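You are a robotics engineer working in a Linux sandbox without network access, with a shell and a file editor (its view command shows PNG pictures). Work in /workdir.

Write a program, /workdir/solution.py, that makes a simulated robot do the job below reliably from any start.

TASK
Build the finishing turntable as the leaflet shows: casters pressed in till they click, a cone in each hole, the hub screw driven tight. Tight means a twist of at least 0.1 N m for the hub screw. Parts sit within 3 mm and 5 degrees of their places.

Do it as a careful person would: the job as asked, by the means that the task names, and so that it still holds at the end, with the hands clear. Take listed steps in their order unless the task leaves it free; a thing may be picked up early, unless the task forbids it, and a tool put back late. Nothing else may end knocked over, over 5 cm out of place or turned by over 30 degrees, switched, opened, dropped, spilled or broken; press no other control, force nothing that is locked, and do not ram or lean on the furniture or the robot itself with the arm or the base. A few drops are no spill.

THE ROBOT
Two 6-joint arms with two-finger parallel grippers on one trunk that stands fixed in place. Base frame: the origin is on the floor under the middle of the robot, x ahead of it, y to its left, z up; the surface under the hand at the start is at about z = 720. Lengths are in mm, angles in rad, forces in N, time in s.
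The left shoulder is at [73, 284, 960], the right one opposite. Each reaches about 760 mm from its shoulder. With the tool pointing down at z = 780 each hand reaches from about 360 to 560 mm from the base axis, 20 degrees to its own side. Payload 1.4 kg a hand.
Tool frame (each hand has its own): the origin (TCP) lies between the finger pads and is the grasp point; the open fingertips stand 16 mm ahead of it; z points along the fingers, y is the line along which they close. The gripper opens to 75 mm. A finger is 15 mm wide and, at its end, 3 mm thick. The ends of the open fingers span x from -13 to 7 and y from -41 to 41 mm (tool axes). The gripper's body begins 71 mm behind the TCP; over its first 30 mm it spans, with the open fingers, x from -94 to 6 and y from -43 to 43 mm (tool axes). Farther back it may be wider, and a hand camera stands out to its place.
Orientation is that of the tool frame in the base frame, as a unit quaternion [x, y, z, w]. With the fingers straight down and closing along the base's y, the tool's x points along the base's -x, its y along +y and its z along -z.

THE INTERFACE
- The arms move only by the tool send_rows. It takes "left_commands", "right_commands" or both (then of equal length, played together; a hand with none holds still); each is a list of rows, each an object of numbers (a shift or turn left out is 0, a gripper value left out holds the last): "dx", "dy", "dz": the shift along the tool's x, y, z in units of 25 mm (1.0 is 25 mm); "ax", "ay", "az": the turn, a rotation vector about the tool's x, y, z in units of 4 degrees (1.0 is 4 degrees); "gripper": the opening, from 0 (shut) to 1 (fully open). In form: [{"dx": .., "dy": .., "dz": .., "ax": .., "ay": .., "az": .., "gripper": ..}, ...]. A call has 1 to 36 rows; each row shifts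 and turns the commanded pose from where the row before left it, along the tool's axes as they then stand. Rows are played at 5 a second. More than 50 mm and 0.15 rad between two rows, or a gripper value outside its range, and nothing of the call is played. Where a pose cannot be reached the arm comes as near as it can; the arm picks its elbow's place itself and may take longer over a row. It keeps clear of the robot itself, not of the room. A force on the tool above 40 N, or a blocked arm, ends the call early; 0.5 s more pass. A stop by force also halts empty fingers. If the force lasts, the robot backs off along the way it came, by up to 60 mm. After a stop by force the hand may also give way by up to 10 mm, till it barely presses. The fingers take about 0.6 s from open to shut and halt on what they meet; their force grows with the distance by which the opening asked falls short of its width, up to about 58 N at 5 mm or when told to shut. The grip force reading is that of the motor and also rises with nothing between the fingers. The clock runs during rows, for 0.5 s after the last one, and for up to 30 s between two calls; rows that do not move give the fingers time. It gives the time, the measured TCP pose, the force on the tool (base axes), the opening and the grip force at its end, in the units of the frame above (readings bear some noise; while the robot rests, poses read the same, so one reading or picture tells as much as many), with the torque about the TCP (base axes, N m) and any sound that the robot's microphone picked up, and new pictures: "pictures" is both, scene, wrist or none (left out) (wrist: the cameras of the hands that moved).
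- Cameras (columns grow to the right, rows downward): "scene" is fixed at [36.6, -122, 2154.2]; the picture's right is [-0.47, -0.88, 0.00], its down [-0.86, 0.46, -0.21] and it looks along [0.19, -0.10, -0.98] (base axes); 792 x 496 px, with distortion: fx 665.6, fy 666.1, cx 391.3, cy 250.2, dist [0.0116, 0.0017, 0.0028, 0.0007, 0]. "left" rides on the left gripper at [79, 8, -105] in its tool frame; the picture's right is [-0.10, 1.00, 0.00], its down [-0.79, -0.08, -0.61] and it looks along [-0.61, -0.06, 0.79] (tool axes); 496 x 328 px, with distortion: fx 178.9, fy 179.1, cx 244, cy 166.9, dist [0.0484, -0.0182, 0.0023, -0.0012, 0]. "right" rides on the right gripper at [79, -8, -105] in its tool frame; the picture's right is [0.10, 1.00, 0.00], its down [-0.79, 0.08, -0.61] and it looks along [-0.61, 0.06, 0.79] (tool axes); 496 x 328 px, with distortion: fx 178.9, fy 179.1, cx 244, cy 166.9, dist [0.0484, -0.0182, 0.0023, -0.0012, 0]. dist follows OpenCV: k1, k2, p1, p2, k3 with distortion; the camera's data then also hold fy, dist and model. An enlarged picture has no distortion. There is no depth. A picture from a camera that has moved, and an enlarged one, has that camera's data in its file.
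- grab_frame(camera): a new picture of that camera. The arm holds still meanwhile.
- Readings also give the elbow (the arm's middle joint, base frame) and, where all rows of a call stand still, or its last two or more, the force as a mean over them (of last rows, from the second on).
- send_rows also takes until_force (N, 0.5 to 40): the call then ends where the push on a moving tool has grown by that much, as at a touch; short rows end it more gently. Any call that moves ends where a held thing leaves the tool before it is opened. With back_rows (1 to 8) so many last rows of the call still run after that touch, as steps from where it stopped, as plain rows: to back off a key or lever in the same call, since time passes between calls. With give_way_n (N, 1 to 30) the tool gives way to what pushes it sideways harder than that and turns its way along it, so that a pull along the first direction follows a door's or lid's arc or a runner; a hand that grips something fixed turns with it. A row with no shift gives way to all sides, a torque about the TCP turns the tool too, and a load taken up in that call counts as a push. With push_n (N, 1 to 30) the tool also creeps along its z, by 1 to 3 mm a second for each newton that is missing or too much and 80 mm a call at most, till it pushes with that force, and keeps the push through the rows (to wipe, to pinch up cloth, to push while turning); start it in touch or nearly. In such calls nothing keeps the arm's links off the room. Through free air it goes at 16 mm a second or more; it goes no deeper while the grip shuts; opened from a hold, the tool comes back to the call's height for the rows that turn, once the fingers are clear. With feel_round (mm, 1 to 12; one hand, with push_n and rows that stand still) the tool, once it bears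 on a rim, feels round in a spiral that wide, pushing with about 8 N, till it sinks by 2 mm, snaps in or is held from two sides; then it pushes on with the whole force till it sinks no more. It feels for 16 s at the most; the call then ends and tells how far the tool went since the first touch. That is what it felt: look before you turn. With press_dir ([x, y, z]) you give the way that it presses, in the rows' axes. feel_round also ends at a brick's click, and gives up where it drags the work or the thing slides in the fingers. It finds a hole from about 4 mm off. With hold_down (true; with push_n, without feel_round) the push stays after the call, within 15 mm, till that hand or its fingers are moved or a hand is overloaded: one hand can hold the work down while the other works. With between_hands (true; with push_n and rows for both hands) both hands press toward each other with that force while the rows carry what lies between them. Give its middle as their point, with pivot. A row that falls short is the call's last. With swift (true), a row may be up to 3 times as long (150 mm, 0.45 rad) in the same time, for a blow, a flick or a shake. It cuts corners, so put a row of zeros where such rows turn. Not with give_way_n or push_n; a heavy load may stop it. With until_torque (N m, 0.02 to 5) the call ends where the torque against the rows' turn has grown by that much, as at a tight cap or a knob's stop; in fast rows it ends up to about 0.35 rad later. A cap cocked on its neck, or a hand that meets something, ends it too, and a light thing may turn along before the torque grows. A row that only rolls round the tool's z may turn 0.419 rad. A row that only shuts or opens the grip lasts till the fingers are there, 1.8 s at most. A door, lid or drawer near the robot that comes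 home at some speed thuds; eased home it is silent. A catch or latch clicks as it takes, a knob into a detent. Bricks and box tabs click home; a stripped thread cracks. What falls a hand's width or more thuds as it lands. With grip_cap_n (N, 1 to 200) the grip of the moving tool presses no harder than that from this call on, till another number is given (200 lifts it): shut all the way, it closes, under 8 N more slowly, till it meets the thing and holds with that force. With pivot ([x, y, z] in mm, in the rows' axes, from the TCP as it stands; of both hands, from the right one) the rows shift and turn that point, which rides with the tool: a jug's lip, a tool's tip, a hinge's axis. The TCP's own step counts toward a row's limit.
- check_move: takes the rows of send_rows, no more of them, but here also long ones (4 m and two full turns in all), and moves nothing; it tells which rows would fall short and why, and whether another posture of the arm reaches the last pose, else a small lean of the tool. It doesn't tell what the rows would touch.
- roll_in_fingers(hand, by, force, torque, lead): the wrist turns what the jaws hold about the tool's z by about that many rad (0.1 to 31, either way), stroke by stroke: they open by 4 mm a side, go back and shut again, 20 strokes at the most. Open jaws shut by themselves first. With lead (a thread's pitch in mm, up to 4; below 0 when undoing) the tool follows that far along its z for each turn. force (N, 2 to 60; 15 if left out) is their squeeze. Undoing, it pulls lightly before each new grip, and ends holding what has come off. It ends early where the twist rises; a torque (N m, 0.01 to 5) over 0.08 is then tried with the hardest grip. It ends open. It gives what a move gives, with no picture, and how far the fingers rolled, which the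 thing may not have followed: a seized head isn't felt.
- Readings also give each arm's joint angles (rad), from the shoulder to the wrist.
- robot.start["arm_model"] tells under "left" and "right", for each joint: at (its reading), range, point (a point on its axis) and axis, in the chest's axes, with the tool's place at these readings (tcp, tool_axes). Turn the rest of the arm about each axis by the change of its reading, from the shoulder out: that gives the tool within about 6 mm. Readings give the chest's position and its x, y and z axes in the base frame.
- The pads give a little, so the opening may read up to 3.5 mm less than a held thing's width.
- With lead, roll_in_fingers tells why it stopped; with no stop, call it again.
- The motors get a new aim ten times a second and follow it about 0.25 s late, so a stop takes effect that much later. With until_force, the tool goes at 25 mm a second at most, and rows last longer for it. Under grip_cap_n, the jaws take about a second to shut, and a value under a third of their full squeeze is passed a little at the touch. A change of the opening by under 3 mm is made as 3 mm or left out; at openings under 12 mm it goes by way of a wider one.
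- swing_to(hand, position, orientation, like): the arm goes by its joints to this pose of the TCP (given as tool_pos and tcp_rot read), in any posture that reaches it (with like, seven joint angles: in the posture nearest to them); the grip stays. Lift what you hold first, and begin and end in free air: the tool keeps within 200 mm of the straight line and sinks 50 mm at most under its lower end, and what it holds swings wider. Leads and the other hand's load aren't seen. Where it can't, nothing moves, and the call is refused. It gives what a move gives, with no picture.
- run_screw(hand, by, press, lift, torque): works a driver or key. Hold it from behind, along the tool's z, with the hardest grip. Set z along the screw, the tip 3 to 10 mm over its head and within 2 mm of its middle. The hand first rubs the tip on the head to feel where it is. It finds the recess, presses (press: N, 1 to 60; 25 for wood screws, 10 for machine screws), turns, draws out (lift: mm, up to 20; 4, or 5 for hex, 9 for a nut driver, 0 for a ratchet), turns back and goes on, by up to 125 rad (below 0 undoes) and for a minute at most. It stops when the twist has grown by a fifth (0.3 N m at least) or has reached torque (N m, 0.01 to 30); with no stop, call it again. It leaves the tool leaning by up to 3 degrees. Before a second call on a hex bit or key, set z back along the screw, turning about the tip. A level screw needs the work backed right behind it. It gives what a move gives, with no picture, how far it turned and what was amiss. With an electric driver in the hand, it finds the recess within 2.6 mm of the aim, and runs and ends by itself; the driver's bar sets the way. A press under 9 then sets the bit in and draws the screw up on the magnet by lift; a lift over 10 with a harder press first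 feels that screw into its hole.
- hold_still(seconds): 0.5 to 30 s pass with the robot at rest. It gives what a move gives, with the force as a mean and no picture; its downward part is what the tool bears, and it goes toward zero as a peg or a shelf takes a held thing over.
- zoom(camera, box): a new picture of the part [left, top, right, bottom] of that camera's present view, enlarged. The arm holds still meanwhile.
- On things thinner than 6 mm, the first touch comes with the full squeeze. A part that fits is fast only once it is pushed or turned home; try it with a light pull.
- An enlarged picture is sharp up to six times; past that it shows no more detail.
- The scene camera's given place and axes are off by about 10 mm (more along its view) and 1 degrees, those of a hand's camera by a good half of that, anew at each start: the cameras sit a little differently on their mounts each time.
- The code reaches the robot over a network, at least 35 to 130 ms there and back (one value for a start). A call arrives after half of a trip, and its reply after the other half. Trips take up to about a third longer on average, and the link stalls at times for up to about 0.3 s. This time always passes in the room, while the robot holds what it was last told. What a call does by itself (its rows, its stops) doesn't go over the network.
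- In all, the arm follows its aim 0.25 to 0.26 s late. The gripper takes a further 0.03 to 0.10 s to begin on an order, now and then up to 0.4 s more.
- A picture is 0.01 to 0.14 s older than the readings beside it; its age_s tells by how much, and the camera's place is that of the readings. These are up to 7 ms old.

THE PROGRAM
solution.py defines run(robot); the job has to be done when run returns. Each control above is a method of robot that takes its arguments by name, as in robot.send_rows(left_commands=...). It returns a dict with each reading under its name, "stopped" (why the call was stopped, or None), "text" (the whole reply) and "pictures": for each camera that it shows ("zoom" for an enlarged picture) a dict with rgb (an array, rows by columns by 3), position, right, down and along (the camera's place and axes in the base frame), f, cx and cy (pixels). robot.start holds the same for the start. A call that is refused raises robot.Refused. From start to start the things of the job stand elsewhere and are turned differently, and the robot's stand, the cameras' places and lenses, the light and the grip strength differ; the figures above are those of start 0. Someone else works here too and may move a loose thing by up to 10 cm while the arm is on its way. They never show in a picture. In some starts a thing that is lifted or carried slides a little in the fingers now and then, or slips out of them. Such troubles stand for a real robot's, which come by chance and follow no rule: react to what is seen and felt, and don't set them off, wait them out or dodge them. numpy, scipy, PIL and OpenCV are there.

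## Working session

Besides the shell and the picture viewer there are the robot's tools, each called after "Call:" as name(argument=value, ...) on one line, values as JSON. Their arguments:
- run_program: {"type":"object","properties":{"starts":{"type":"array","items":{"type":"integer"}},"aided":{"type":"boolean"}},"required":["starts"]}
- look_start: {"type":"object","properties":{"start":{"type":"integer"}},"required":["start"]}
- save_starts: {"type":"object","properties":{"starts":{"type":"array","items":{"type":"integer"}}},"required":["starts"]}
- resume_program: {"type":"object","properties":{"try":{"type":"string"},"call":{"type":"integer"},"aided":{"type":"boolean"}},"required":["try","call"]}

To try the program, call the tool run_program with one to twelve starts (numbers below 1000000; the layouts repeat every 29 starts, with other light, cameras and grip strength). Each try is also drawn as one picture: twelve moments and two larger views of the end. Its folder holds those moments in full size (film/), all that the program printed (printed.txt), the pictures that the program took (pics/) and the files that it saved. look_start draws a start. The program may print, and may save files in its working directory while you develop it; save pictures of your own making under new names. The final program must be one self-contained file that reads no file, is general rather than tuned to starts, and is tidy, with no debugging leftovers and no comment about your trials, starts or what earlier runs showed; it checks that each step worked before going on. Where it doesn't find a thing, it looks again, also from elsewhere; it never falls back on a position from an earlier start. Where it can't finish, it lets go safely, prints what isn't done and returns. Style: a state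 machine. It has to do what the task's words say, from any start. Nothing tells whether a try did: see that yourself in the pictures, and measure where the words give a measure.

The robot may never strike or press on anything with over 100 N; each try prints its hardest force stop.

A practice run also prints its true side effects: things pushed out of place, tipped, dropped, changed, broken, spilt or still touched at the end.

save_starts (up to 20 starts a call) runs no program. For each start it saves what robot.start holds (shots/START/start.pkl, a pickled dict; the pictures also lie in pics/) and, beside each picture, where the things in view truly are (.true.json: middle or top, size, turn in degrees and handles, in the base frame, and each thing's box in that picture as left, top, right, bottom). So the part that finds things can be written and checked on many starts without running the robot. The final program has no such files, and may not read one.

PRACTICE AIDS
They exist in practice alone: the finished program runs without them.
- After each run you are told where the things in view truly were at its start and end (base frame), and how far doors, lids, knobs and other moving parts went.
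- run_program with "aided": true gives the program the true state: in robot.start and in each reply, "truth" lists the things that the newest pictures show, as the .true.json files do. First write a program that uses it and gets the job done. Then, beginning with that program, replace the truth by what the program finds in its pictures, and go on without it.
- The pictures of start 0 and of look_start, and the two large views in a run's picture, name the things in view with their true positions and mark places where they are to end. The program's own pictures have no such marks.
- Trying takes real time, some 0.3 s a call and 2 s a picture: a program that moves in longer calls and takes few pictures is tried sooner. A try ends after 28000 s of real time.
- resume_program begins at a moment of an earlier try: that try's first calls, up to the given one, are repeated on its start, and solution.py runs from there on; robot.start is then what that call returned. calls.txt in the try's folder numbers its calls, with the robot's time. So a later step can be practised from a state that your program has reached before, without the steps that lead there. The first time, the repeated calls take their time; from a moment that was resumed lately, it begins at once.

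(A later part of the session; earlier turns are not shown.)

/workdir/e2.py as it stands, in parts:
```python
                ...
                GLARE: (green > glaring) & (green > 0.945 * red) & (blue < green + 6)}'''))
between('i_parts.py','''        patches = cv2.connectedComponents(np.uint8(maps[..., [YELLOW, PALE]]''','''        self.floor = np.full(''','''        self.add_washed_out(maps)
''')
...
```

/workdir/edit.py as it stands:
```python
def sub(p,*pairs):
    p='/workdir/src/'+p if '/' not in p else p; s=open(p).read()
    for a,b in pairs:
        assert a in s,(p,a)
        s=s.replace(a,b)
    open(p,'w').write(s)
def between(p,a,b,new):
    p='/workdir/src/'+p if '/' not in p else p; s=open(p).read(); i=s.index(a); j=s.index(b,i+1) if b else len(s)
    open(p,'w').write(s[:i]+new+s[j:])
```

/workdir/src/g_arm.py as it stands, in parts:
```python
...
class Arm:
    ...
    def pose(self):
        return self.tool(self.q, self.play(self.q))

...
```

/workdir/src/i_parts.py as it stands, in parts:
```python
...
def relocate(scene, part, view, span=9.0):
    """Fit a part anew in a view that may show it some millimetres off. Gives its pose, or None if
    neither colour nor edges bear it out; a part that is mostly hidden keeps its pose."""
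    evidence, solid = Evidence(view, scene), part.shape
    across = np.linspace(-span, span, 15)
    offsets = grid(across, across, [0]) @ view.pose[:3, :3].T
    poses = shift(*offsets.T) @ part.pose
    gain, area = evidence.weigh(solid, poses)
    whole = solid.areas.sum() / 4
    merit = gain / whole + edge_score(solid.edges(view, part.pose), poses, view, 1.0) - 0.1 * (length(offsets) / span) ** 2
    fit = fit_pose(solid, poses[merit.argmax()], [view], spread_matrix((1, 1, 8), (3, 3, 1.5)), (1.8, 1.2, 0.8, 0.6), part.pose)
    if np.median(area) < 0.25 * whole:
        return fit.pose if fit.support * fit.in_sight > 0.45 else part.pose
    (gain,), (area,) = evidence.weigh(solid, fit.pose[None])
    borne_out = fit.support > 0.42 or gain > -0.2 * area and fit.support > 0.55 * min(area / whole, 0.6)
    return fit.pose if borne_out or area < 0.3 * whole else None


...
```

View /workdir/view/a.png

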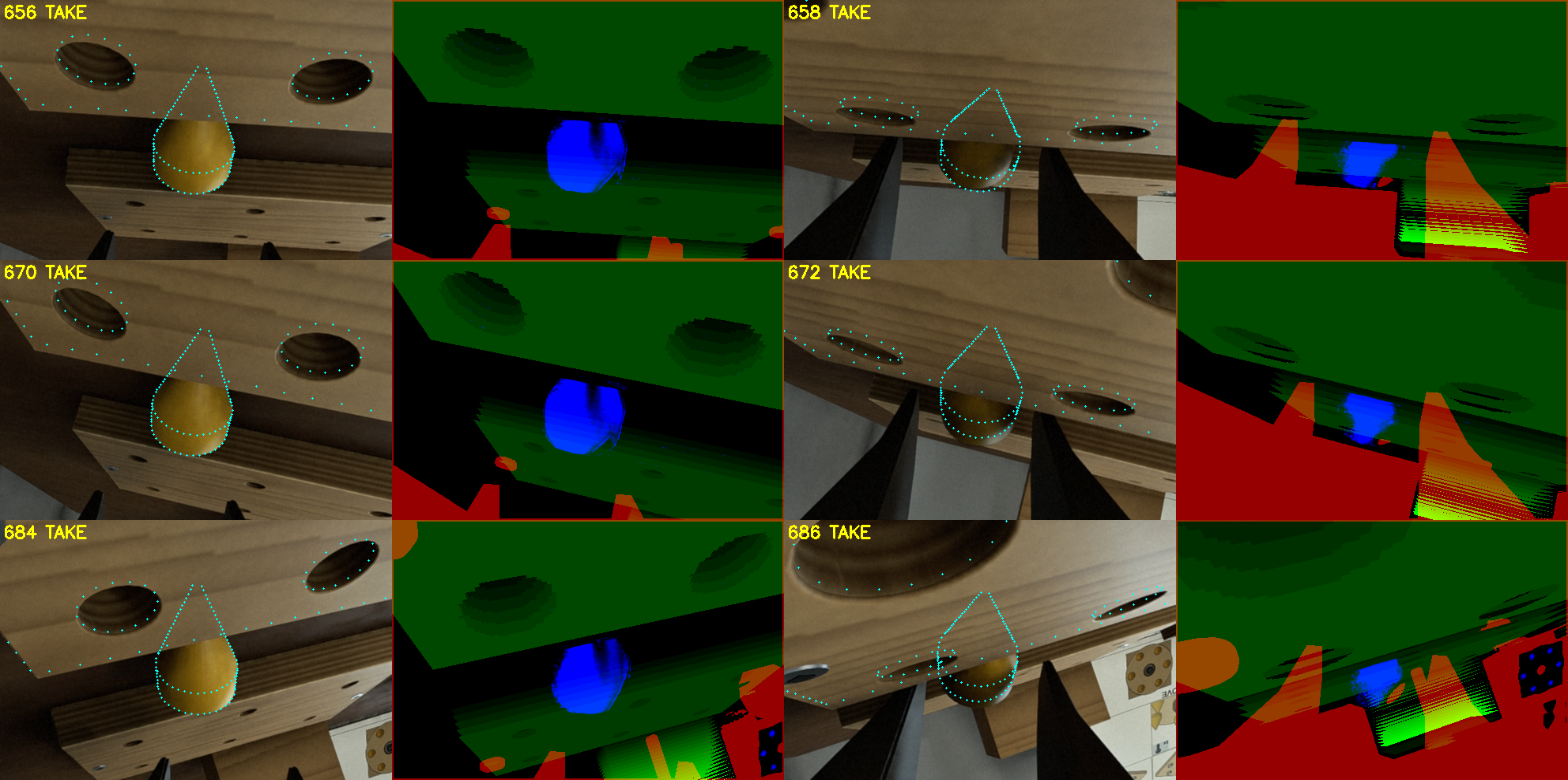

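```bash
cd /workdir && cat > e.py <<'EOF'
from edit import *
sub('i_parts.py',
("""    return fit.pose if borne_out or area < 0.3 * whole else None
""","""    if borne_out or area < 0.3 * whole:
        return fit.pose
    return part.pose if gain > -0.1 * area else None
"""),
("neither colour nor edges bear it out; a part that is mostly hidden keeps its pose.","neither colour nor edges bear it out; a part that is largely hidden keeps its pose."))
EOF
python e.py && python build.py dev/job.py; sed -i 's/^STOP,CAP,SOFT,FEW,TROUBLES=.*/STOP,CAP,SOFT,FEW,TROUBLES=(lambda job,state:False),85,72,1,24/' dev/job.py; python build.py dev/job.py; cat dev/rec.py; cat build.py; (timeout 400 python mock.py 036_start71 2>&1 | tail -12); rm -rf runs/m036*
```

```text
3330 lines
3330 lines
# ---- development harness
import pickle as _pk, sys as _sys, time as _time, traceback as _tb
np.set_printoptions(precision=2, suppress=True, linewidth=200)
class Recorder:
    def __init__(s, robot):
        s._r = robot; s.Refused = robot.Refused; s.start = robot.start; s.n = 0; s.t = 0.0; s.truth = robot.start.get('truth')
        s._f = open('log.pkl', 'wb'); _pk.dump(('start', {}, robot.start), s._f)
    def __getattr__(s, name):
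        fn = getattr(s._r, name)
        def call(**k):
            try: r = fn(**k)
            except s.Refused as e:
                _pk.dump((name, k, str(e)), s._f); s._f.flush(); print('REFUSED', name, e); raise
            s.n += 1; s.t = r.get('time_s', s.t); s.last = r
            if 'truth' in r and r['truth']: s.truth = r['truth']
            d = dict(r)
            if 'pictures' in d: d['pictures'] = {c: dict(p, rgb=cv2.imencode('.png', p['rgb'])[1]) for c, p in r['pictures'].items()}
            _pk.dump((name, k, d), s._f); s._f.flush()
            return r
        return call
def extra(reply):
    keys=('time_s','left_','right_','chest','truth')
    return ' | '.join(l for l in reply['text'].split('\n') if not l.startswith(keys))
def keep(tag, view, **more):
    with open('views.pkl','ab') as f:
        _pk.dump((tag, dict(rgb=cv2.imencode('.png', view.rgb)[1], f=view.focal, cx=view.centre[0], cy=view.centre[1]), view.hand, view.q, view.play, view.opening, view.pose, view.tool, more), f)
def run(robot):
    _sys.stdout=open('out.txt','w',buffering=1)
    robot=Recorder(robot)
    try: go(robot)
    except Exception: _tb.print_exc(file=_sys.stdout)
import sys,glob
from devtools import source
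s=source()
if len(sys.argv)>1: s+='\n\n'+open('dev/rec.py').read()+''.join('\n\n'+open(f).read() for f in sys.argv[1:])
open('solution.py','w').write(s); compile(s,'solution.py','exec'); print(len(s.split('\n')),'lines')
```

```bash
cd /workdir && echo 037 > batch && cp -r src bak/src_037 && df -h /workdir | tail -1 && du -sh runs
```

```text
/dev/vda        252G   18G   64G  22% /
16G	runs
```

Call:
run_program(starts=[1032,1016,1019,1020,1029,1031,1033,1038,1039,1041,1042,1043], aided=false)

```text
start 1032: the program ran to its end; ended at 1490 s after 947 calls; force stops 0; side effects: none; picture: runs/037_start1032/film.png
truly, at the start (base frame, mm): turntable base middle [440.0, -305.0, 753.0], turned -88.0 degrees; bronze sleeve middle [226.0, -106.0, 743.0], turned -77.0 degrees; turntable platter middle [483.0, -27.0, 734.0], turned -111.0 degrees; hub washer middle [236.0, -18.0, 724.0], turned -32.0 degrees; painting cone middle [637.0, -608.0, 743.0], turned -16.0 degrees; painting cone middle [211.0, -555.0, 730.0], turned -82.0 degrees; painting cone middle [612.0, -672.0, 743.0], turned -37.0 degrees; painting cone middle [346.0, -679.0, 743.0], turned 176.0 degrees; painting cone middle [427.0, -691.0, 743.0], turned -29.0 degrees; painting cone middle [305.0, -433.0, 743.0], turned 91.0 degrees; ball caster middle [519.0, -452.0, 732.0], turned 90.0 degrees; ball caster middle [303.0, -239.0, 732.0], turned 15.0 degrees; ball caster middle [275.0, -669.0, 732.0], turned -130.0 degrees; ball caster middle [258.0, -381.0, 732.0], turned -157.0 degrees; ball caster middle [390.0, -606.0, 732.0], turned 92.0 degrees; ball caster middle [380.0, -435.0, 732.0], turned -162.0 degrees
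truly, at the end (base frame, mm): turntable base middle [437.0, -306.0, 753.0], turned -89.0 degrees; bronze sleeve middle [437.0, -306.0, 764.0], turned 145.0 degrees; turntable platter middle [437.0, -306.0, 769.0], turned -53.0 degrees; hub washer middle [437.0, -306.0, 788.0], turned 82.0 degrees; painting cone middle [464.0, -242.0, 782.0], turned -8.0 degrees; painting cone middle [368.0, -315.0, 782.0], turned -89.0 degrees; painting cone middle [479.0, -362.0, 782.0], turned -13.0 degrees; painting cone middle [506.0, -298.0, 782.0], turned -143.0 degrees; painting cone middle [394.0, -250.0, 782.0], turned 22.0 degrees; painting cone middle [409.0, -371.0, 782.0], turned 105.0 degrees; ball caster middle [438.0, -370.0, 743.0], turned 10.0 degrees; ball caster middle [493.0, -337.0, 743.0], turned 0.0 degrees; ball caster middle [381.0, -276.0, 743.0], turned -85.0 degrees; ball caster middle [435.0, -242.0, 743.0], turned 143.0 degrees; ball caster middle [382.0, -340.0, 743.0], turned -140.0 degrees; hub screw middle [437.0, -306.0, 786.0], turned 144.0 degrees

start 1016: the program ran to its end; ended at 1604 s after 1022 calls; force stops 0; side effects: none; picture: runs/037_start1016/film.png
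truly, at the start (base frame, mm): turntable base middle [438.0, -97.0, 753.0], turned 94.0 degrees; bronze sleeve middle [366.0, 243.0, 743.0], turned -109.0 degrees; turntable platter middle [549.0, 214.0, 734.0], turned 53.0 degrees; hub washer middle [290.0, 212.0, 724.0], turned -164.0 degrees; painting cone middle [298.0, -14.0, 743.0], turned 176.0 degrees; painting cone middle [572.0, -78.0, 743.0], turned 0.0 degrees; painting cone middle [621.0, -429.0, 743.0], turned -178.0 degrees; painting cone middle [565.0, -198.0, 743.0], turned -151.0 degrees; painting cone middle [423.0, -424.0, 743.0], turned 169.0 degrees; painting cone middle [571.0, -473.0, 743.0], turned -98.0 degrees; ball caster middle [576.0, -140.0, 732.0], turned 87.0 degrees; ball caster middle [523.0, -485.0, 732.0], turned 121.0 degrees; ball caster middle [500.0, -438.0, 732.0], turned 94.0 degrees; ball caster middle [597.0, 49.0, 732.0], turned -75.0 degrees; ball caster middle [283.0, -282.0, 732.0], turned -6.0 degrees; ball caster middle [424.0, 30.0, 732.0], turned -89.0 degrees
truly, at the end (base frame, mm): turntable base middle [437.0, -98.0, 753.0], turned 94.0 degrees; bronze sleeve middle [436.0, -98.0, 764.0], turned -161.0 degrees; turntable platter middle [437.0, -98.0, 769.0], turned 13.0 degrees; hub washer middle [436.0, -98.0, 788.0], turned 37.0 degrees; painting cone middle [416.0, -165.0, 782.0], turned 154.0 degrees; painting cone middle [457.0, -31.0, 782.0], turned -17.0 degrees; painting cone middle [484.0, -150.0, 782.0], turned -154.0 degrees; painting cone middle [505.0, -83.0, 782.0], turned 165.0 degrees; painting cone middle [389.0, -47.0, 782.0], turned -144.0 degrees; painting cone middle [368.0, -113.0, 782.0], turned -54.0 degrees; ball caster middle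 [379.0, -70.0, 743.0], turned 69.0 degrees; ball caster middle [383.0, -134.0, 743.0], turned -105.0 degrees; ball caster middle [441.0, -162.0, 743.0], turned -111.0 degrees; hub screw middle [437.0, -98.0, 786.0], turned 67.0 degrees; tusk wedge middle [342.0, 400.0, 728.0], turned -90.0 degrees; yellow chest drawer middle [360.0, 474.0, 739.0], turned -90.0 degrees

start 1019: the program ran to its end; ended at 1678 s after 1055 calls; force stops 0; side effects: none; picture: runs/037_start1019/film.png
truly, at the start (base frame, mm): turntable base middle [539.0, -131.0, 753.0], turned 88.0 degrees; bronze sleeve middle [320.0, 202.0, 743.0], turned 74.0 degrees; turntable platter middle [566.0, 181.0, 734.0], turned 65.0 degrees; hub washer middle [302.0, -182.0, 724.0], turned -29.0 degrees; painting cone middle [450.0, -520.0, 743.0], turned -2.0 degrees; painting cone middle [440.0, -445.0, 743.0], turned -20.0 degrees; painting cone middle [658.0, -504.0, 743.0], turned 15.0 degrees; painting cone middle [304.0, -245.0, 743.0], turned -112.0 degrees; painting cone middle [489.0, -240.0, 740.0], turned 111.0 degrees; painting cone middle [598.0, -342.0, 740.0], turned 96.0 degrees; ball caster middle [411.0, -238.0, 732.0], turned -70.0 degrees; ball caster middle [418.0, -185.0, 732.0], turned -138.0 degrees; ball caster middle [544.0, -471.0, 732.0], turned -149.0 degrees; ball caster middle [327.0, -506.0, 732.0], turned -64.0 degrees; ball caster middle [342.0, -112.0, 732.0], turned -119.0 degrees; ball caster middle [293.0, -434.0, 732.0], turned -69.0 degrees
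truly, at the end (base frame, mm): turntable base middle [536.0, -132.0, 753.0], turned 88.0 degrees; bronze sleeve middle [536.0, -132.0, 764.0], turned 42.0 degrees; turntable platter middle [536.0, -132.0, 769.0], turned 43.0 degrees; hub washer middle [536.0, -132.0, 788.0], turned -62.0 degrees; painting cone middle [520.0, -64.0, 782.0], turned 66.0 degrees; painting cone middle [587.0, -85.0, 782.0], turned 19.0 degrees; painting cone middle [603.0, -153.0, 782.0], turned 39.0 degrees; painting cone middle [552.0, -201.0, 782.0], turned -123.0 degrees; painting cone middle [469.0, -112.0, 782.0], turned 62.0 degrees; painting cone middle [485.0, -180.0, 782.0], turned 98.0 degrees; hub screw middle [536.0, -132.0, 786.0], turned -22.0 degrees; yellow chest drawer middle [360.0, 424.0, 739.0], turned -90.0 degrees; tusk wedge middle [342.0, 350.0, 728.0], turned -90.0 degrees; tusk wedge middle [404.0, 350.0, 728.0], turned -86.0 degrees; teal chest drawer middle [360.0, 506.0, 739.0], turned -92.0 degrees; tusk wedge middle [466.0, 350.0, 728.0], turned 88.0 degrees

start 1020: the program ran to its end; ended at 1553 s after 904 calls; force stops 0; side effects: none; picture: runs/037_start1020/film.png
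truly, at the start (base frame, mm): turntable base middle [495.0, 94.0, 753.0], turned -74.0 degrees; bronze sleeve middle [223.0, 361.0, 743.0], turned 7.0 degrees; turntable platter middle [485.0, 348.0, 734.0], turned -23.0 degrees; hub washer middle [280.0, 190.0, 724.0], turned -151.0 degrees; painting cone middle [290.0, 117.0, 743.0], turned -135.0 degrees; painting cone middle [449.0, -262.0, 743.0], turned -55.0 degrees; painting cone middle [606.0, -235.0, 743.0], turned -122.0 degrees; painting cone middle [305.0, -305.0, 743.0], turned -175.0 degrees; painting cone middle [222.0, -6.0, 743.0], turned 168.0 degrees; painting cone middle [385.0, -111.0, 743.0], turned -121.0 degrees; ball caster middle [515.0, -50.0, 732.0], turned 172.0 degrees; ball caster middle [319.0, -43.0, 732.0], turned -95.0 degrees; ball caster middle [427.0, -47.0, 732.0], turned 152.0 degrees; ball caster middle [370.0, -59.0, 732.0], turned 43.0 degrees; ball caster middle [368.0, -293.0, 732.0], turned -171.0 degrees; ball caster middle [238.0, -198.0, 732.0], turned 177.0 degrees
truly, at the end (base frame, mm): turntable base middle [493.0, 94.0, 753.0], turned -77.0 degrees; turntable platter middle [494.0, 94.0, 769.0], turned -112.0 degrees; hub washer middle [494.0, 94.0, 788.0], turned -165.0 degrees; painting cone middle [537.0, 40.0, 782.0], turned -96.0 degrees; painting cone middle [425.0, 84.0, 782.0], turned -74.0 degrees; painting cone middle [450.0, 150.0, 782.0], turned -75.0 degrees; painting cone middle [563.0, 105.0, 782.0], turned -121.0 degrees; painting cone middle [468.0, 30.0, 782.0], turned 53.0 degrees; painting cone middle [520.0, 159.0, 782.0], turned -109.0 degrees; ball caster middle [554.0, 75.0, 743.0], turned -150.0 degrees; ball caster middle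 [432.0, 113.0, 743.0], turned -72.0 degrees; ball caster middle [446.0, 51.0, 743.0], turned 174.0 degrees; ball caster middle [540.0, 138.0, 743.0], turned 110.0 degrees; ball caster middle [507.0, 32.0, 743.0], turned -135.0 degrees; hub screw middle [493.0, 94.0, 786.0], turned 112.0 degrees; tusk wedge middle [292.0, 550.0, 728.0], turned -90.0 degrees

start 1029: the program ran to its end; ended at 1580 s after 931 calls; force stops 0; side effects: none; picture: runs/037_start1029/film.png
truly, at the start (base frame, mm): turntable base middle [447.0, 30.0, 753.0], turned -90.0 degrees; bronze sleeve middle [513.0, 211.0, 743.0], turned -127.0 degrees; turntable platter middle [446.0, 354.0, 734.0], turned 95.0 degrees; hub washer middle [323.0, 44.0, 724.0], turned -68.0 degrees; painting cone middle [462.0, 187.0, 743.0], turned -107.0 degrees; painting cone middle [387.0, -143.0, 743.0], turned 21.0 degrees; painting cone middle [593.0, -23.0, 743.0], turned 74.0 degrees; painting cone middle [367.0, -340.0, 743.0], turned 162.0 degrees; painting cone middle [571.0, -261.0, 743.0], turned 155.0 degrees; painting cone middle [382.0, -88.0, 743.0], turned -25.0 degrees; ball caster middle [242.0, -220.0, 731.0], turned -66.0 degrees; ball caster middle [682.0, -217.0, 732.0], turned 118.0 degrees; ball caster middle [317.0, -324.0, 732.0], turned -64.0 degrees; ball caster middle [272.0, 13.0, 732.0], turned 168.0 degrees; ball caster middle [402.0, -241.0, 732.0], turned 99.0 degrees; ball caster middle [296.0, -74.0, 732.0], turned -173.0 degrees
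truly, at the end (base frame, mm): turntable base middle [444.0, 29.0, 753.0], turned -90.0 degrees; turntable platter middle [445.0, 29.0, 769.0], turned 54.0 degrees; hub washer middle [444.0, 29.0, 788.0], turned 59.0 degrees; painting cone middle [514.0, 22.0, 782.0], turned -132.0 degrees; painting cone middle [417.0, 93.0, 782.0], turned 49.0 degrees; painting cone middle [404.0, -28.0, 782.0], turned 96.0 degrees; painting cone middle [375.0, 37.0, 782.0], turned -145.0 degrees; painting cone middle [486.0, 86.0, 782.0], turned -164.0 degrees; painting cone middle [473.0, -35.0, 782.0], turned -38.0 degrees; ball caster middle [389.0, -2.0, 743.0], turned 62.0 degrees; ball caster middle [500.0, 61.0, 743.0], turned 37.0 degrees; ball caster middle [389.0, 62.0, 743.0], turned 93.0 degrees; ball caster middle [445.0, 93.0, 743.0], turned 141.0 degrees; ball caster middle [500.0, -3.0, 743.0], turned -144.0 degrees; hub screw middle [444.0, 29.0, 786.0], turned 114.0 degrees; tusk wedge middle [292.0, 500.0, 728.0], turned -90.0 degrees

start 1031: the program ran to its end; ended at 1780 s after 1032 calls; force stops 0; side effects: none; picture: runs/037_start1031/film.png
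truly, at the start (base frame, mm): turntable base middle [458.0, 105.0, 753.0], turned -84.0 degrees; bronze sleeve middle [231.0, 298.0, 743.0], turned -113.0 degrees; turntable platter middle [497.0, 365.0, 734.0], turned -128.0 degrees; hub washer middle [320.0, 140.0, 724.0], turned -137.0 degrees; painting cone middle [285.0, -209.0, 753.0], turned 26.0 degrees; painting cone middle [245.0, -133.0, 743.0], turned -5.0 degrees; painting cone middle [398.0, -102.0, 730.0], turned 115.0 degrees; painting cone middle [275.0, -279.0, 743.0], turned -158.0 degrees; painting cone middle [468.0, -327.0, 743.0], turned 29.0 degrees; painting cone middle [557.0, -218.0, 743.0], turned -75.0 degrees; ball caster middle [560.0, -323.0, 732.0], turned 151.0 degrees; ball caster middle [283.0, 3.0, 732.0], turned 44.0 degrees; ball caster middle [292.0, -342.0, 732.0], turned 172.0 degrees; ball caster middle [617.0, -242.0, 732.0], turned 109.0 degrees; ball caster middle [374.0, -53.0, 732.0], turned 90.0 degrees; ball caster middle [425.0, -43.0, 732.0], turned -70.0 degrees
truly, at the end (base frame, mm): turntable base middle [456.0, 104.0, 753.0], turned -84.0 degrees; bronze sleeve middle [456.0, 104.0, 764.0], turned -105.0 degrees; turntable platter middle [456.0, 104.0, 769.0], turned -158.0 degrees; hub washer middle [456.0, 104.0, 788.0], turned -173.0 degrees; painting cone middle [446.0, 35.0, 782.0], turned 49.0 degrees; painting cone middle [511.0, 61.0, 782.0], turned 145.0 degrees; painting cone middle [465.0, 174.0, 782.0], turned 34.0 degrees; painting cone middle [520.0, 131.0, 782.0], turned -111.0 degrees; painting cone middle [400.0, 147.0, 782.0], turned 94.0 degrees; painting cone middle [391.0, 78.0, 782.0], turned -28.0 degrees; ball caster middle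 [508.0, 141.0, 743.0], turned -141.0 degrees; ball caster middle [404.0, 67.0, 743.0], turned 60.0 degrees; ball caster middle [450.0, 168.0, 743.0], turned -76.0 degrees; ball caster middle [514.0, 78.0, 743.0], turned -151.0 degrees; ball caster middle [462.0, 40.0, 743.0], turned -64.0 degrees; hub screw middle [456.0, 104.0, 786.0], turned 170.0 degrees

start 1033: the program ran to its end; ended at 1403 s after 867 calls; force stops 0; side effects: none; picture: runs/037_start1033/film.png
truly, at the start (base frame, mm): turntable base middle [507.0, -53.0, 753.0], turned -92.0 degrees; bronze sleeve middle [395.0, 201.0, 729.0], turned 84.0 degrees; turntable platter middle [535.0, 187.0, 734.0], turned -109.0 degrees; hub washer middle [287.0, 117.0, 724.0], turned 121.0 degrees; painting cone middle [328.0, 7.0, 743.0], turned 135.0 degrees; painting cone middle [291.0, -81.0, 743.0], turned 93.0 degrees; painting cone middle [427.0, -189.0, 743.0], turned 95.0 degrees; painting cone middle [310.0, -160.0, 743.0], turned -22.0 degrees; painting cone middle [560.0, -194.0, 743.0], turned -148.0 degrees; painting cone middle [638.0, -164.0, 743.0], turned -57.0 degrees; ball caster middle [282.0, -219.0, 732.0], turned 82.0 degrees; ball caster middle [683.0, -348.0, 732.0], turned 84.0 degrees; ball caster middle [523.0, -425.0, 732.0], turned -23.0 degrees; ball caster middle [456.0, -465.0, 732.0], turned -70.0 degrees; ball caster middle [366.0, -93.0, 732.0], turned -126.0 degrees; ball caster middle [368.0, -434.0, 732.0], turned -33.0 degrees
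truly, at the end (base frame, mm): turntable base middle [505.0, -54.0, 753.0], turned -93.0 degrees; bronze sleeve middle [504.0, -54.0, 764.0], turned 31.0 degrees; turntable platter middle [504.0, -54.0, 769.0], turned -133.0 degrees; hub washer middle [505.0, -54.0, 788.0], turned -19.0 degrees; painting cone middle [573.0, -69.0, 782.0], turned 115.0 degrees; painting cone middle [526.0, -121.0, 782.0], turned 40.0 degrees; painting cone middle [551.0, -2.0, 782.0], turned 120.0 degrees; painting cone middle [457.0, -105.0, 782.0], turned -33.0 degrees; painting cone middle [483.0, 13.0, 782.0], turned -171.0 degrees; painting cone middle [436.0, -39.0, 782.0], turned -19.0 degrees; ball caster middle [448.0, -83.0, 743.0], turned 63.0 degrees; ball caster middle [508.0, 10.0, 743.0], turned 32.0 degrees; ball caster middle [562.0, -25.0, 743.0], turned -19.0 degrees; ball caster middle [558.0, -89.0, 743.0], turned -136.0 degrees; ball caster middle [451.0, -19.0, 743.0], turned 24.0 degrees; hub screw middle [505.0, -54.0, 786.0], turned 12.0 degrees

start 1038: the program ran to its end; ended at 1503 s after 937 calls; force stops 0; side effects: none; picture: runs/037_start1038/film.png
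truly, at the start (base frame, mm): turntable base middle [425.0, -114.0, 753.0], turned -88.0 degrees; bronze sleeve middle [557.0, -11.0, 743.0], turned 98.0 degrees; turntable platter middle [459.0, 129.0, 734.0], turned -104.0 degrees; hub washer middle [285.0, -181.0, 724.0], turned -36.0 degrees; painting cone middle [551.0, -236.0, 743.0], turned 174.0 degrees; painting cone middle [240.0, -93.0, 743.0], turned -166.0 degrees; painting cone middle [584.0, -519.0, 743.0], turned 94.0 degrees; painting cone middle [216.0, -315.0, 730.0], turned 119.0 degrees; painting cone middle [607.0, -163.0, 743.0], turned 83.0 degrees; painting cone middle [312.0, -447.0, 743.0], turned 134.0 degrees; ball caster middle [233.0, -347.0, 732.0], turned 83.0 degrees; ball caster middle [294.0, -78.0, 732.0], turned 101.0 degrees; ball caster middle [448.0, -504.0, 732.0], turned -4.0 degrees; ball caster middle [585.0, -56.0, 732.0], turned 110.0 degrees; ball caster middle [241.0, -20.0, 732.0], turned -124.0 degrees; ball caster middle [392.0, -433.0, 732.0], turned 113.0 degrees
truly, at the end (base frame, mm): turntable base middle [424.0, -115.0, 753.0], turned -89.0 degrees; bronze sleeve middle [423.0, -115.0, 764.0], turned 97.0 degrees; turntable platter middle [423.0, -116.0, 769.0], turned -138.0 degrees; hub washer middle [423.0, -115.0, 788.0], turned -143.0 degrees; painting cone middle [409.0, -47.0, 782.0], turned 128.0 degrees; painting cone middle [475.0, -69.0, 782.0], turned 74.0 degrees; painting cone middle [490.0, -137.0, 782.0], turned 133.0 degrees; painting cone middle [371.0, -162.0, 782.0], turned -161.0 degrees; painting cone middle [438.0, -184.0, 782.0], turned 92.0 degrees; painting cone middle [357.0, -94.0, 782.0], turned -100.0 degrees; ball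 caster middle [369.0, -148.0, 743.0], turned -148.0 degrees; ball caster middle [479.0, -82.0, 743.0], turned 76.0 degrees; ball caster middle [425.0, -179.0, 743.0], turned 42.0 degrees; ball caster middle [480.0, -146.0, 743.0], turned 94.0 degrees; ball caster middle [368.0, -84.0, 743.0], turned -92.0 degrees; ball caster middle [423.0, -51.0, 743.0], turned 166.0 degrees

start 1039: the program ran to its end; ended at 1290 s after 773 calls; force stops 0; side effects: none; picture: runs/037_start1039/film.png
truly, at the start (base frame, mm): turntable base middle [496.0, -34.0, 753.0], turned -159.0 degrees; bronze sleeve middle [307.0, 318.0, 743.0], turned 1.0 degrees; turntable platter middle [503.0, 271.0, 734.0], turned 137.0 degrees; hub washer middle [236.0, 55.0, 724.0], turned 119.0 degrees; painting cone middle [449.0, -362.0, 743.0], turned 16.0 degrees; painting cone middle [294.0, -51.0, 743.0], turned -27.0 degrees; painting cone middle [293.0, 58.0, 743.0], turned -7.0 degrees; painting cone middle [602.0, -378.0, 743.0], turned 13.0 degrees; painting cone middle [400.0, -321.0, 743.0], turned -93.0 degrees; painting cone middle [336.0, -205.0, 753.0], turned -26.0 degrees; ball caster middle [466.0, -432.0, 732.0], turned -71.0 degrees; ball caster middle [400.0, -392.0, 732.0], turned -15.0 degrees; ball caster middle [254.0, -124.0, 732.0], turned -175.0 degrees; ball caster middle [346.0, -403.0, 732.0], turned -54.0 degrees; ball caster middle [226.0, -281.0, 732.0], turned -20.0 degrees; ball caster middle [406.0, -182.0, 732.0], turned 126.0 degrees
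truly, at the end (base frame, mm): turntable base middle [491.0, -36.0, 753.0], turned -159.0 degrees; bronze sleeve middle [491.0, -35.0, 764.0], turned -92.0 degrees; turntable platter middle [491.0, -35.0, 769.0], turned 93.0 degrees; hub washer middle [491.0, -35.0, 788.0], turned 24.0 degrees; painting cone middle [432.0, -73.0, 782.0], turned 115.0 degrees; painting cone middle [428.0, -3.0, 782.0], turned -33.0 degrees; painting cone middle [487.0, 35.0, 782.0], turned 18.0 degrees; painting cone middle [549.0, 3.0, 782.0], turned 49.0 degrees; painting cone middle [553.0, -67.0, 782.0], turned -62.0 degrees; painting cone middle [495.0, -105.0, 782.0], turned -27.0 degrees; ball caster middle [501.0, 28.0, 743.0], turned -26.0 degrees; ball caster middle [541.0, -76.0, 743.0], turned 16.0 degrees; ball caster middle [431.0, -58.0, 743.0], turned -148.0 degrees; ball caster middle [551.0, -13.0, 743.0], turned -1.0 degrees; ball caster middle [481.0, -99.0, 743.0], turned 133.0 degrees; ball caster middle [442.0, 5.0, 743.0], turned -163.0 degrees

start 1041: the program ran to its end; ended at 1614 s after 971 calls; force stops 0; side effects: none; picture: runs/037_start1041/film.png
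truly, at the start (base frame, mm): turntable base middle [496.0, 93.0, 753.0], turned 94.0 degrees; bronze sleeve middle [236.0, 265.0, 743.0], turned 173.0 degrees; turntable platter middle [483.0, 401.0, 734.0], turned 179.0 degrees; hub washer middle [294.0, 259.0, 742.0], turned -88.0 degrees; painting cone middle [352.0, -298.0, 743.0], turned -152.0 degrees; painting cone middle [330.0, -21.0, 730.0], turned 67.0 degrees; painting cone middle [288.0, 75.0, 743.0], turned -44.0 degrees; painting cone middle [506.0, -215.0, 753.0], turned -138.0 degrees; painting cone middle [282.0, 10.0, 743.0], turned 40.0 degrees; painting cone middle [638.0, -261.0, 743.0], turned 64.0 degrees; ball caster middle [507.0, -299.0, 732.0], turned -152.0 degrees; ball caster middle [686.0, -172.0, 732.0], turned 8.0 degrees; ball caster middle [393.0, -172.0, 732.0], turned -75.0 degrees; ball caster middle [332.0, 129.0, 732.0], turned -135.0 degrees; ball caster middle [387.0, -78.0, 732.0], turned 104.0 degrees; ball caster middle [279.0, -53.0, 732.0], turned -156.0 degrees
truly, at the end (base frame, mm): turntable base middle [493.0, 92.0, 753.0], turned 93.0 degrees; bronze sleeve middle [493.0, 92.0, 764.0], turned -171.0 degrees; turntable platter middle [493.0, 92.0, 769.0], turned 141.0 degrees; hub washer middle [494.0, 92.0, 788.0], turned -8.0 degrees; painting cone middle [548.0, 48.0, 782.0], turned -117.0 degrees; painting cone middle [504.0, 162.0, 782.0], turned 177.0 degrees; painting cone middle [482.0, 24.0, 782.0], turned -38.0 degrees; painting cone middle [428.0, 68.0, 782.0], turned -106.0 degrees; painting cone middle [559.0, 117.0, 782.0], turned 87.0 degrees; painting cone middle [439.0, 136.0, 782.0], turned 114.0 degrees; ball caster middle [497.0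, 28.0, 743.0], turned -80.0 degrees; ball caster middle [436.0, 121.0, 743.0], turned -34.0 degrees; ball caster middle [551.0, 63.0, 743.0], turned -123.0 degrees; ball caster middle [547.0, 127.0, 743.0], turned 127.0 degrees; ball caster middle [490.0, 156.0, 743.0], turned -104.0 degrees; hub screw middle [493.0, 92.0, 786.0], turned 87.0 degrees

start 1042: the program ran to its end; ended at 852 s after 538 calls; force stops 0; side effects: none; picture: runs/037_start1042/film.png
truly, at the start (base frame, mm): turntable base middle [474.0, 10.0, 753.0], turned -89.0 degrees; bronze sleeve middle [279.0, 218.0, 761.0], turned 64.0 degrees; turntable platter middle [518.0, 229.0, 734.0], turned 107.0 degrees; hub washer middle [239.0, 30.0, 724.0], turned 20.0 degrees; painting cone middle [442.0, -127.0, 743.0], turned 155.0 degrees; painting cone middle [298.0, -76.0, 743.0], turned 177.0 degrees; painting cone middle [624.0, -292.0, 743.0], turned -169.0 degrees; painting cone middle [336.0, 15.0, 743.0], turned 157.0 degrees; painting cone middle [507.0, -315.0, 753.0], turned -179.0 degrees; painting cone middle [376.0, -128.0, 743.0], turned -36.0 degrees; ball caster middle [356.0, 146.0, 732.0], turned 85.0 degrees; ball caster middle [247.0, -49.0, 732.0], turned -83.0 degrees; ball caster middle [249.0, -212.0, 732.0], turned -134.0 degrees; ball caster middle [403.0, -428.0, 732.0], turned 12.0 degrees; ball caster middle [336.0, -397.0, 732.0], turned -6.0 degrees; ball caster middle [622.0, -54.0, 732.0], turned -163.0 degrees
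truly, at the end (base frame, mm): turntable base middle [474.0, 9.0, 753.0], turned -89.0 degrees; bronze sleeve middle [474.0, 9.0, 764.0], turned 79.0 degrees; turntable platter middle [507.0, 172.0, 745.0], turned 72.0 degrees; hub washer middle [239.0, 30.0, 724.0], turned 20.0 degrees; painting cone middle [442.0, -127.0, 743.0], turned 155.0 degrees; painting cone middle [298.0, -76.0, 743.0], turned 177.0 degrees; painting cone middle [624.0, -292.0, 743.0], turned -169.0 degrees; painting cone middle [336.0, 15.0, 743.0], turned 157.0 degrees; painting cone middle [507.0, -315.0, 753.0], turned -179.0 degrees; painting cone middle [376.0, -128.0, 743.0], turned -36.0 degrees; ball caster middle [476.0, -55.0, 743.0], turned 82.0 degrees; ball caster middle [419.0, -24.0, 743.0], turned -172.0 degrees; ball caster middle [530.0, -22.0, 743.0], turned 148.0 degrees; ball caster middle [473.0, 73.0, 743.0], turned 76.0 degrees; ball caster middle [529.0, 42.0, 743.0], turned 54.0 degrees; ball caster middle [418.0, 40.0, 743.0], turned -140.0 degrees

start 1043: the program ran to its end; ended at 1374 s after 829 calls; force stops 1, the hardest at 40 N; side effects: none; picture: runs/037_start1043/film.png
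truly, at the start (base frame, mm): turntable base middle [467.0, -68.0, 753.0], turned -91.0 degrees; bronze sleeve middle [340.0, 270.0, 743.0], turned 96.0 degrees; turntable platter middle [498.0, 160.0, 734.0], turned 167.0 degrees; hub washer middle [268.0, 32.0, 724.0], turned -120.0 degrees; painting cone middle [463.0, -446.0, 743.0], turned 2.0 degrees; painting cone middle [246.0, -272.0, 743.0], turned 4.0 degrees; painting cone middle [328.0, -404.0, 743.0], turned 139.0 degrees; painting cone middle [380.0, -421.0, 743.0], turned 96.0 degrees; painting cone middle [625.0, -427.0, 743.0], turned -165.0 degrees; painting cone middle [333.0, -77.0, 743.0], turned -82.0 degrees; ball caster middle [353.0, 54.0, 732.0], turned -60.0 degrees; ball caster middle [331.0, -167.0, 732.0], turned 9.0 degrees; ball caster middle [287.0, -176.0, 732.0], turned 47.0 degrees; ball caster middle [274.0, -448.0, 732.0], turned 2.0 degrees; ball caster middle [585.0, -134.0, 732.0], turned 155.0 degrees; ball caster middle [265.0, -68.0, 732.0], turned 54.0 degrees
truly, at the end (base frame, mm): turntable base middle [466.0, -67.0, 753.0], turned -96.0 degrees; bronze sleeve middle [465.0, -67.0, 764.0], turned 82.0 degrees; turntable platter middle [466.0, -67.0, 769.0], turned 144.0 degrees; hub washer middle [466.0, -67.0, 788.0], turned -165.0 degrees; painting cone middle [472.0, 2.0, 782.0], turned 80.0 degrees; painting cone middle [402.0, -96.0, 782.0], turned 100.0 degrees; painting cone middle [459.0, -137.0, 782.0], turned -133.0 degrees; painting cone middle [408.0, -26.0, 782.0], turned 141.0 degrees; painting cone middle [529.0, -38.0, 782.0], turned -110.0 degrees; painting cone middle [523.0, -108.0, 782.0], turned -61.0 degrees; ball caster middle [518.0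, -105.0, 743.0], turned -92.0 degrees; ball caster middle [414.0, -30.0, 743.0], turned 175.0 degrees; hub screw middle [466.0, -67.0, 786.0], turned -166.0 degrees; tusk wedge middle [292.0, 400.0, 728.0], turned -90.0 degrees; tusk wedge middle [354.0, 400.0, 728.0], turned -86.0 degrees; yellow chest drawer middle [310.0, 474.0, 739.0], turned -90.0 degrees
```

```bash
cd /workdir; for d in runs/037_start*; do echo "$d"; awk '/^#/{n=$1} /^[A-Z_]+: |^the |^no hand|^STOPPED|^The|^Not|Error|^END wall/{print n,$0}' $d/out.txt | cut -c1-150 | uniq -f1 -c; done
```

```text
runs/037_start1016
      1 #287 INSERT: the caster didn't go into its seat
      1 #1021 The turntable is built.
      1 #1021 END wall 45 min
runs/037_start1019
      1 #1054 The turntable is built.
      1 #1054 END wall 47 min
runs/037_start1020
      1 #902 The turntable is built.
      1 #902 END wall 43 min
runs/037_start1029
      1 #930 The turntable is built.
      1 #930 END wall 45 min
runs/037_start1031
      1 #286 INSERT: the caster didn't go into its seat
      1 #1030 The turntable is built.
      1 #1030 END wall 49 min
runs/037_start1032
      1 #663 INSERT: the washer didn't go into its seat
      1 #946 The turntable is built.
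      1 #946 END wall 44 min
runs/037_start1033
      1 #648 the cone doesn't sit in its place
      1 #866 The turntable is built.
      1 #866 END wall 39 min
runs/037_start1038
      1 #689 INSERT: the washer didn't go into its seat
      1 #936 The turntable is built.
      1 #936 END wall 42 min
runs/037_start1039
      1 #772 The turntable is built.
      1 #772 END wall 36 min
runs/037_start1041
      1 #221 INSERT: the caster didn't go into its seat
      1 #970 The turntable is built.
      1 #970 END wall 44 min
runs/037_start1042
      1 #447 CARRY: the left arm was stopped: stopped in row 16 (left hand): the held thing left the tool; the commanded pose is now the measured one
      1 #449 the platter has slipped out of the left hand
      6 #452 EXAMINE: the platter isn't to be seen near its last place
      1 #536 Not done: 1 platter(s) not fitted; 6 cone(s) not fitted; 1 washer(s) not fitted; 1 screw(s) not fitted; the hub screw isn't tight
      1 #536 END wall 24 min
runs/037_start1043
      1 #133 CLICK: the right arm was stopped: stopped in row 6 (right hand): the force on the tool passed its limit at 40 N (the readings are from after the 
      1 #827 The turntable is built.
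      1 #827 END wall 39 min
```

```bash
cd /workdir && awk '/^#43[0-9] /{p=1} p' runs/037_start1042/out.txt | cut -c1-150 | head -50; cat w.py; python w.py 1042:440-475; sed -n 1,140p src/d_shapes.py
```

```text
#433 699s cpu118 CHOOSE platter 9
#433 699s cpu118 EXAMINE platter 9
    plate platter 0.96 sight 0.98 (0.1 3.0 -0.4 1.2) #436
#436 704s cpu118 PLAN platter 9
    plan 0s left cost 0.9 seat(470 10 755) t0 slant 0/0 open 58.0
#436 704s cpu119 TAKE platter 9
    plate platter 0.93 sight 0.72 (0.0 -0.4 0.4 -0.7) #439
    plate platter 0.90 sight 0.65 (0.0 0.0 -0.5 -0.7) #441
    steer 3 (1.2 1.3 -5.3) -> (-0.5 0.9 0.1)  J3 0.99
    grip 45.0
#447 721s cpu119 CARRY platter 9
    held 0.87 (-0.8 0.0 11.0) lean 0.0 0.3 h 18.3 w 45.0
    plan 0s left cost 0.8 seat(470 10 755) t0 slant 1/0 open 45.0
CARRY: the left arm was stopped: stopped in row 16 (left hand): the held thing left the tool; the commanded pose is now the measured one
#449 725s cpu119 RECOVER platter 9
the platter has slipped out of the left hand
#452 728s cpu119 CHOOSE platter 9
#452 728s cpu119 EXAMINE platter 9
    plate platter 0.18 sight 0.93 (8.3 5.1 7.8 0.1) #455
    plate platter 0.38 sight 1.00 (12.0 -3.2 19.3 2.4) #458
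    plate platter 0.23 sight 1.00 (20.3 3.0 8.5 0.7) #458
    plate platter 0.17 sight 0.90 (-28.9 -34.4 -97.4 0.4) #458
    plate platter 0.13 sight 1.00 (0.6 -1.5 2.4 -0.1) #458
    plate platter 0.11 sight 0.89 (-27.4 -34.4 -81.7 -0.6) #458
    plate platter 0.46 sight 1.00 (10.6 -5.0 22.1 0.5) #461
    plate platter 0.12 sight 0.72 (13.0 -36.4 -83.5 -0.2) #461
    plate platter 0.10 sight 0.70 (4.2 -39.0 -97.4 0.0) #461
    plate platter 0.13 sight 0.69 (-6.3 -38.1 -116.0 0.0) #461
    plate platter 0.13 sight 0.83 (11.5 -34.2 -61.2 0.0) #461
    plate platter 0.37 sight 1.00 (11.0 -0.7 19.4 0.4) #464
    plate platter 0.34 sight 1.00 (16.9 9.9 14.4 -0.3) #464
    plate platter 0.18 sight 1.00 (-5.7 -29.8 -121.0 -0.3) #464
    plate platter 0.15 sight 0.96 (-28.6 -31.8 -86.7 -1.0) #464
    plate platter 0.26 sight 1.00 (20.8 10.9 11.1 0.2) #464
EXAMINE: the platter isn't to be seen near its last place
#464 747s cpu121 RECOVER platter 9
#466 749s cpu121 CHOOSE platter 9
#466 749s cpu121 EXAMINE platter 9
    plate platter 0.29 sight 0.96 (19.3 4.2 11.6 1.8) #469
    plate platter 0.42 sight 1.00 (11.7 -3.0 19.8 1.7) #472
    plate platter 0.15 sight 1.00 (28.1 -36.5 -88.7 -0.3) #472
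    plate platter 0.13 sight 1.00 (-19.4 -35.4 -104.0 -0.5) #472
    plate platter 0.13 sight 1.00 (18.4 -31.1 -124.8 0.3) #472
    plate platter 0.06 sight 0.98 (-8.4 4.4 -6.9 -0.2) #472
    plate platter 0.40 sight 1.00 (12.1 -2.8 20.1 3.5) #475
    plate platter 0.20 sight 0.80 (20.2 -38.9 -124.9 -0.3) #475
    plate platter 0.14 sight 0.83 (16.9 -38.0 -95.4 0.0) #475
    plate platter 0.21 sight 1.00 (14.4 -8.1 11.6 0.1) #475
    plate platter 0.09 sight 0.74 (20.3 -90.9 93.7 0.2) #475
    plate platter 0.44 sight 1.00 (10.4 -4.7 20.6 0.4) #478
exec(open('snap.py').read())
# w.py START:a-b,c ... : views with the held part drawn
ims=[]; cols=int(os.environ.get('COLS',5)); W=1960//cols if cols>4 else 496
for spec in sys.argv[1:]:
    run,ns=spec.split(':'); run=run if '_' in run else open('batch').read().strip()+'_start'+run
    for part in ns.split(','):
        a,b=map(int,(part+'-'+part).split('-')[:2])
        for v in views(run,a,b):
            h=v.more.get('held'); v.tag=run[9:]+v.tag[:5]
            ims.append(cv2.resize(draw(v,[Thing(SHAPES[h[0]],v.tool@h[1])] if h else []),(W,W*328//496),interpolation=cv2.INTER_AREA))
while len(ims)%cols: ims.append(ims[0]*0)
cv2.imwrite('view/a.png',np.vstack([np.hstack(ims[i:i+cols]) for i in range(0,len(ims),cols)]))
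# ---------------------------------------------------------------- shapes of the kit and the hand

TABLE = 720.0


def box_distance(points, low, high):
    outside = np.maximum(np.asarray(low) - points, points - np.asarray(high))
    return length(np.maximum(outside, 0)) + np.minimum(outside.max(-1), 0)


def pillar_distance(points, x, y, radius, low, high):
    flat = np.stack([np.hypot(points[..., 0] - x, points[..., 1] - y), points[..., 2]], -1)
    return box_distance(flat, (-1e3, low), (radius, high))


class Plate:
    """A flat wooden part with holes; its origin is the middle of its underside.
    Pillars and screw heads on it are given as x, y, radius and height of the top."""

    def __init__(self, name, half, thickness, holes, hole_radius, pillars=(), hole_floor=0.0):
        self.name, self.half, self.thickness, self.pillars = name, half, thickness, pillars
        self.holes, self.hole_radius, self.hole_floor = np.array(holes, float).reshape(-1, 2), hole_radius, hole_floor
        self.turns = 6 if len(half) == 1 else 2
        if len(half) == 1:
            self.rim = ring(half[0], thickness, 40)
            self.outline = Edges.circle(half[0], thickness, 90, contrast=-1)
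        else:
            self.rim = np.array([[a * half[0], b * half[1], thickness] for a, b in ((1, 1), (-1, 1), (-1, -1), (1, -1))])
            self.outline = Edges.join([Edges.line(a, b, unit((a + b) * [1, 1, 0]), 20, -1)
                                       for a, b in zip(self.rim, np.roll(self.rim, -1, 0))])
        self.all_edges = Edges.join([self.outline] + [Edges.circle(hole_radius, thickness, 16, hole, 1)
                                                      for hole in self.holes])
        self.extent, self.middle = length(self.rim).max() + 10, np.array([[0, 0, thickness / 2]])
        self.spheres = np.c_[ring(half[0] - thickness / 2, thickness / 2, 36), np.full(36, thickness / 2)]

    def hole(self, index):
        return np.r_[self.holes[index], self.thickness]

    def turned_like(self, T, other):
        """Of the poses that look the same as T, the one nearest to the other."""
        poses = T @ turn(2, 2 * np.pi * np.arange(self.turns) / self.turns)
        return poses[(poses[:, :3, 0] @ other[:3, 0]).argmax()]

    def edges(self, view, T):
        return self.all_edges

    def hulls(self, T):
        pillars = [np.r_[ring(radius, self.thickness, 12, (x, y)), ring(radius, top, 12, (x, y))]
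                   for x, y, radius, top in self.pillars]
        return [carry(T, points) for points in [np.r_[self.rim, self.rim * [1, 1, 0]]] + pillars]

    def emboss(self, ground, T):
        FINE.fill(ground, carry(T, self.rim * [*1 - 2.5 / np.resize(self.half, 2), 1]), T[2, 3] + self.thickness)
        for hole in self.holes:
            FINE.fill(ground, carry(T, ring(self.hole_radius + 1.2, 0, 16, hole)), T[2, 3] + self.hole_floor)
        for x, y, radius, top in self.pillars:
            FINE.fill(ground, carry(T, ring(radius - 1.2, 0, 16, (x, y))), T[2, 3] + top)

    def distance(self, points):
        if len(self.half) == 1:
            nearest = pillar_distance(points, 0, 0, self.half[0], 0, self.thickness)
        else:
            nearest = box_distance(points, self.rim[2] * [1, 1, 0], self.rim[0])
        for x, y, radius, top in self.pillars:
            nearest = np.minimum(nearest, pillar_distance(points, x, y, radius, 0, top))
        return nearest


class Block(Plate):
    """A plate so thick that its sides show."""

    def edges(self, view, T):
        return Edges.box(self.rim[2] * [1, 1, 0], self.rim[0], carry(inverse(T), view.eye[None])[0], outline_only=True)


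class Hole:
    """The dark mouth of a hole; its origin is in the middle."""

    middle = np.zeros((1, 3))

    def __init__(self, radius):
        self.rim = Edges.circle(radius, 0, 40, contrast=1)

    def edges(self, view, T):
        return self.rim


class Solid:
    """A turned part; its origin is the middle of its lower end.

    The profile is a closed outline of radius and height, anticlockwise. Rests are the tilts at
    which it lies still on a flat top, and odd rests the unlikely ones among them. Metal shows its
    colour only where it mirrors the room above."""

    def __init__(self, name, profile, colour, rests, odd_rests=(), metal=False, bore=0.0):
        self.name, self.colour, self.rests, self.odd_rests, self.metal = name, colour, rests, odd_rests, metal
        self.profile = np.array(profile, float)
        self.radius, self.height = self.profile.max(0)
        self.extent = length(self.profile).max()
        self.middle = np.array([[0, 0, self.height / 2]])
        self.stretches = [(a, b) for a, b in zip(self.profile, np.roll(self.profile, -1, 0)) if a[0] + b[0] > 0]
        corners = np.r_[self.profile, [[0, 0], [0, self.height]]]
        self.outer = cv2.convexHull(corners.astype(np.float32))[:, 0].astype(float)
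        self.faces = unit((np.roll(self.outer, -1, 0) - self.outer)[:, ::-1] * [1, -1])
        self.hull = np.concatenate([ring(r, z, 16) for r, z in self.outer if r > 0] + [[[0, 0, self.height]]])
        self.section = cv2.fillPoly(np.zeros((int(self.height * 8) + 17, int(self.radius * 8) + 9), np.uint8),
                                    [np.round(self.profile * 8 + [0, 8]).astype(np.int32)], 1)
        self.section = cv2.erode(self.section, np.ones((3, 3), np.uint8))
        self.spheres = np.c_[self.hull[::2], np.zeros(len(self.hull[::2]))]
        self._spread_probes(bore)

    def _spread_probes(self, bore):
        """Points all over the surface, with normal, area and colour; a bore counts as a dark lid."""
        spacing = np.sqrt(self.radius * (self.radius + self.height)) / 5
        ends = [z for r, z in self.profile if r == bore]
        skins = [(a, b, self.colour) for a, b in self.stretches if max(a[0], b[0]) > bore]
        if bore:
            skins += [(np.array([0, min(ends)]), np.array([bore, min(ends)]), DARK),
                      (np.array([bore, max(ends)]), np.array([0, max(ends)]), DARK)]
        probes = []
        for a, b, colour in skins:
            out, up = unit(b - a)[::-1] * [1, -1]
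            count = int(np.ceil(length(b - a) / spacing))
            for r, z in a + (b - a) * ((np.arange(count) + 0.5) / count)[:, None]:
                around = max(int(2 * np.pi * r / spacing), 4)
                area = 2 * np.pi * r * length(b - a) / count / around
                probes.append(np.c_[ring(r, z, around), ring(out, up, around), np.tile([area, colour], (around, 1))])
        probes = np.concatenate(probes)
        self.points, self.normals, self.areas = probes[:, :3], probes[:, 3:6], probes[:, 6]
        self.colours = probes[:, 7].astype(int)
        self.skin = np.concatenate([self.points[self.colours != DARK]] + [ring(r, z, 16) for r, z in self.profile])
        self.bulk = (self.areas @ self.points / self.areas.sum())[None]
        directions = leaning(np.zeros(3), *grid(np.arange(0, 360, 15), np.arange(0, 181, 5)).T)[:, None, :3, 2]
        self.unhidden = ~self.hides(self.points + 0.3 * self.normals, directions).reshape(24, 37, -1)

    def hides(self, points, directions):
        """Whether the part itself lies in the way from points on it along directions."""
        hidden = False
        for step in np.geomspace(0.6, 2 * self.extent, 22):
            way = points + step * directions
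```

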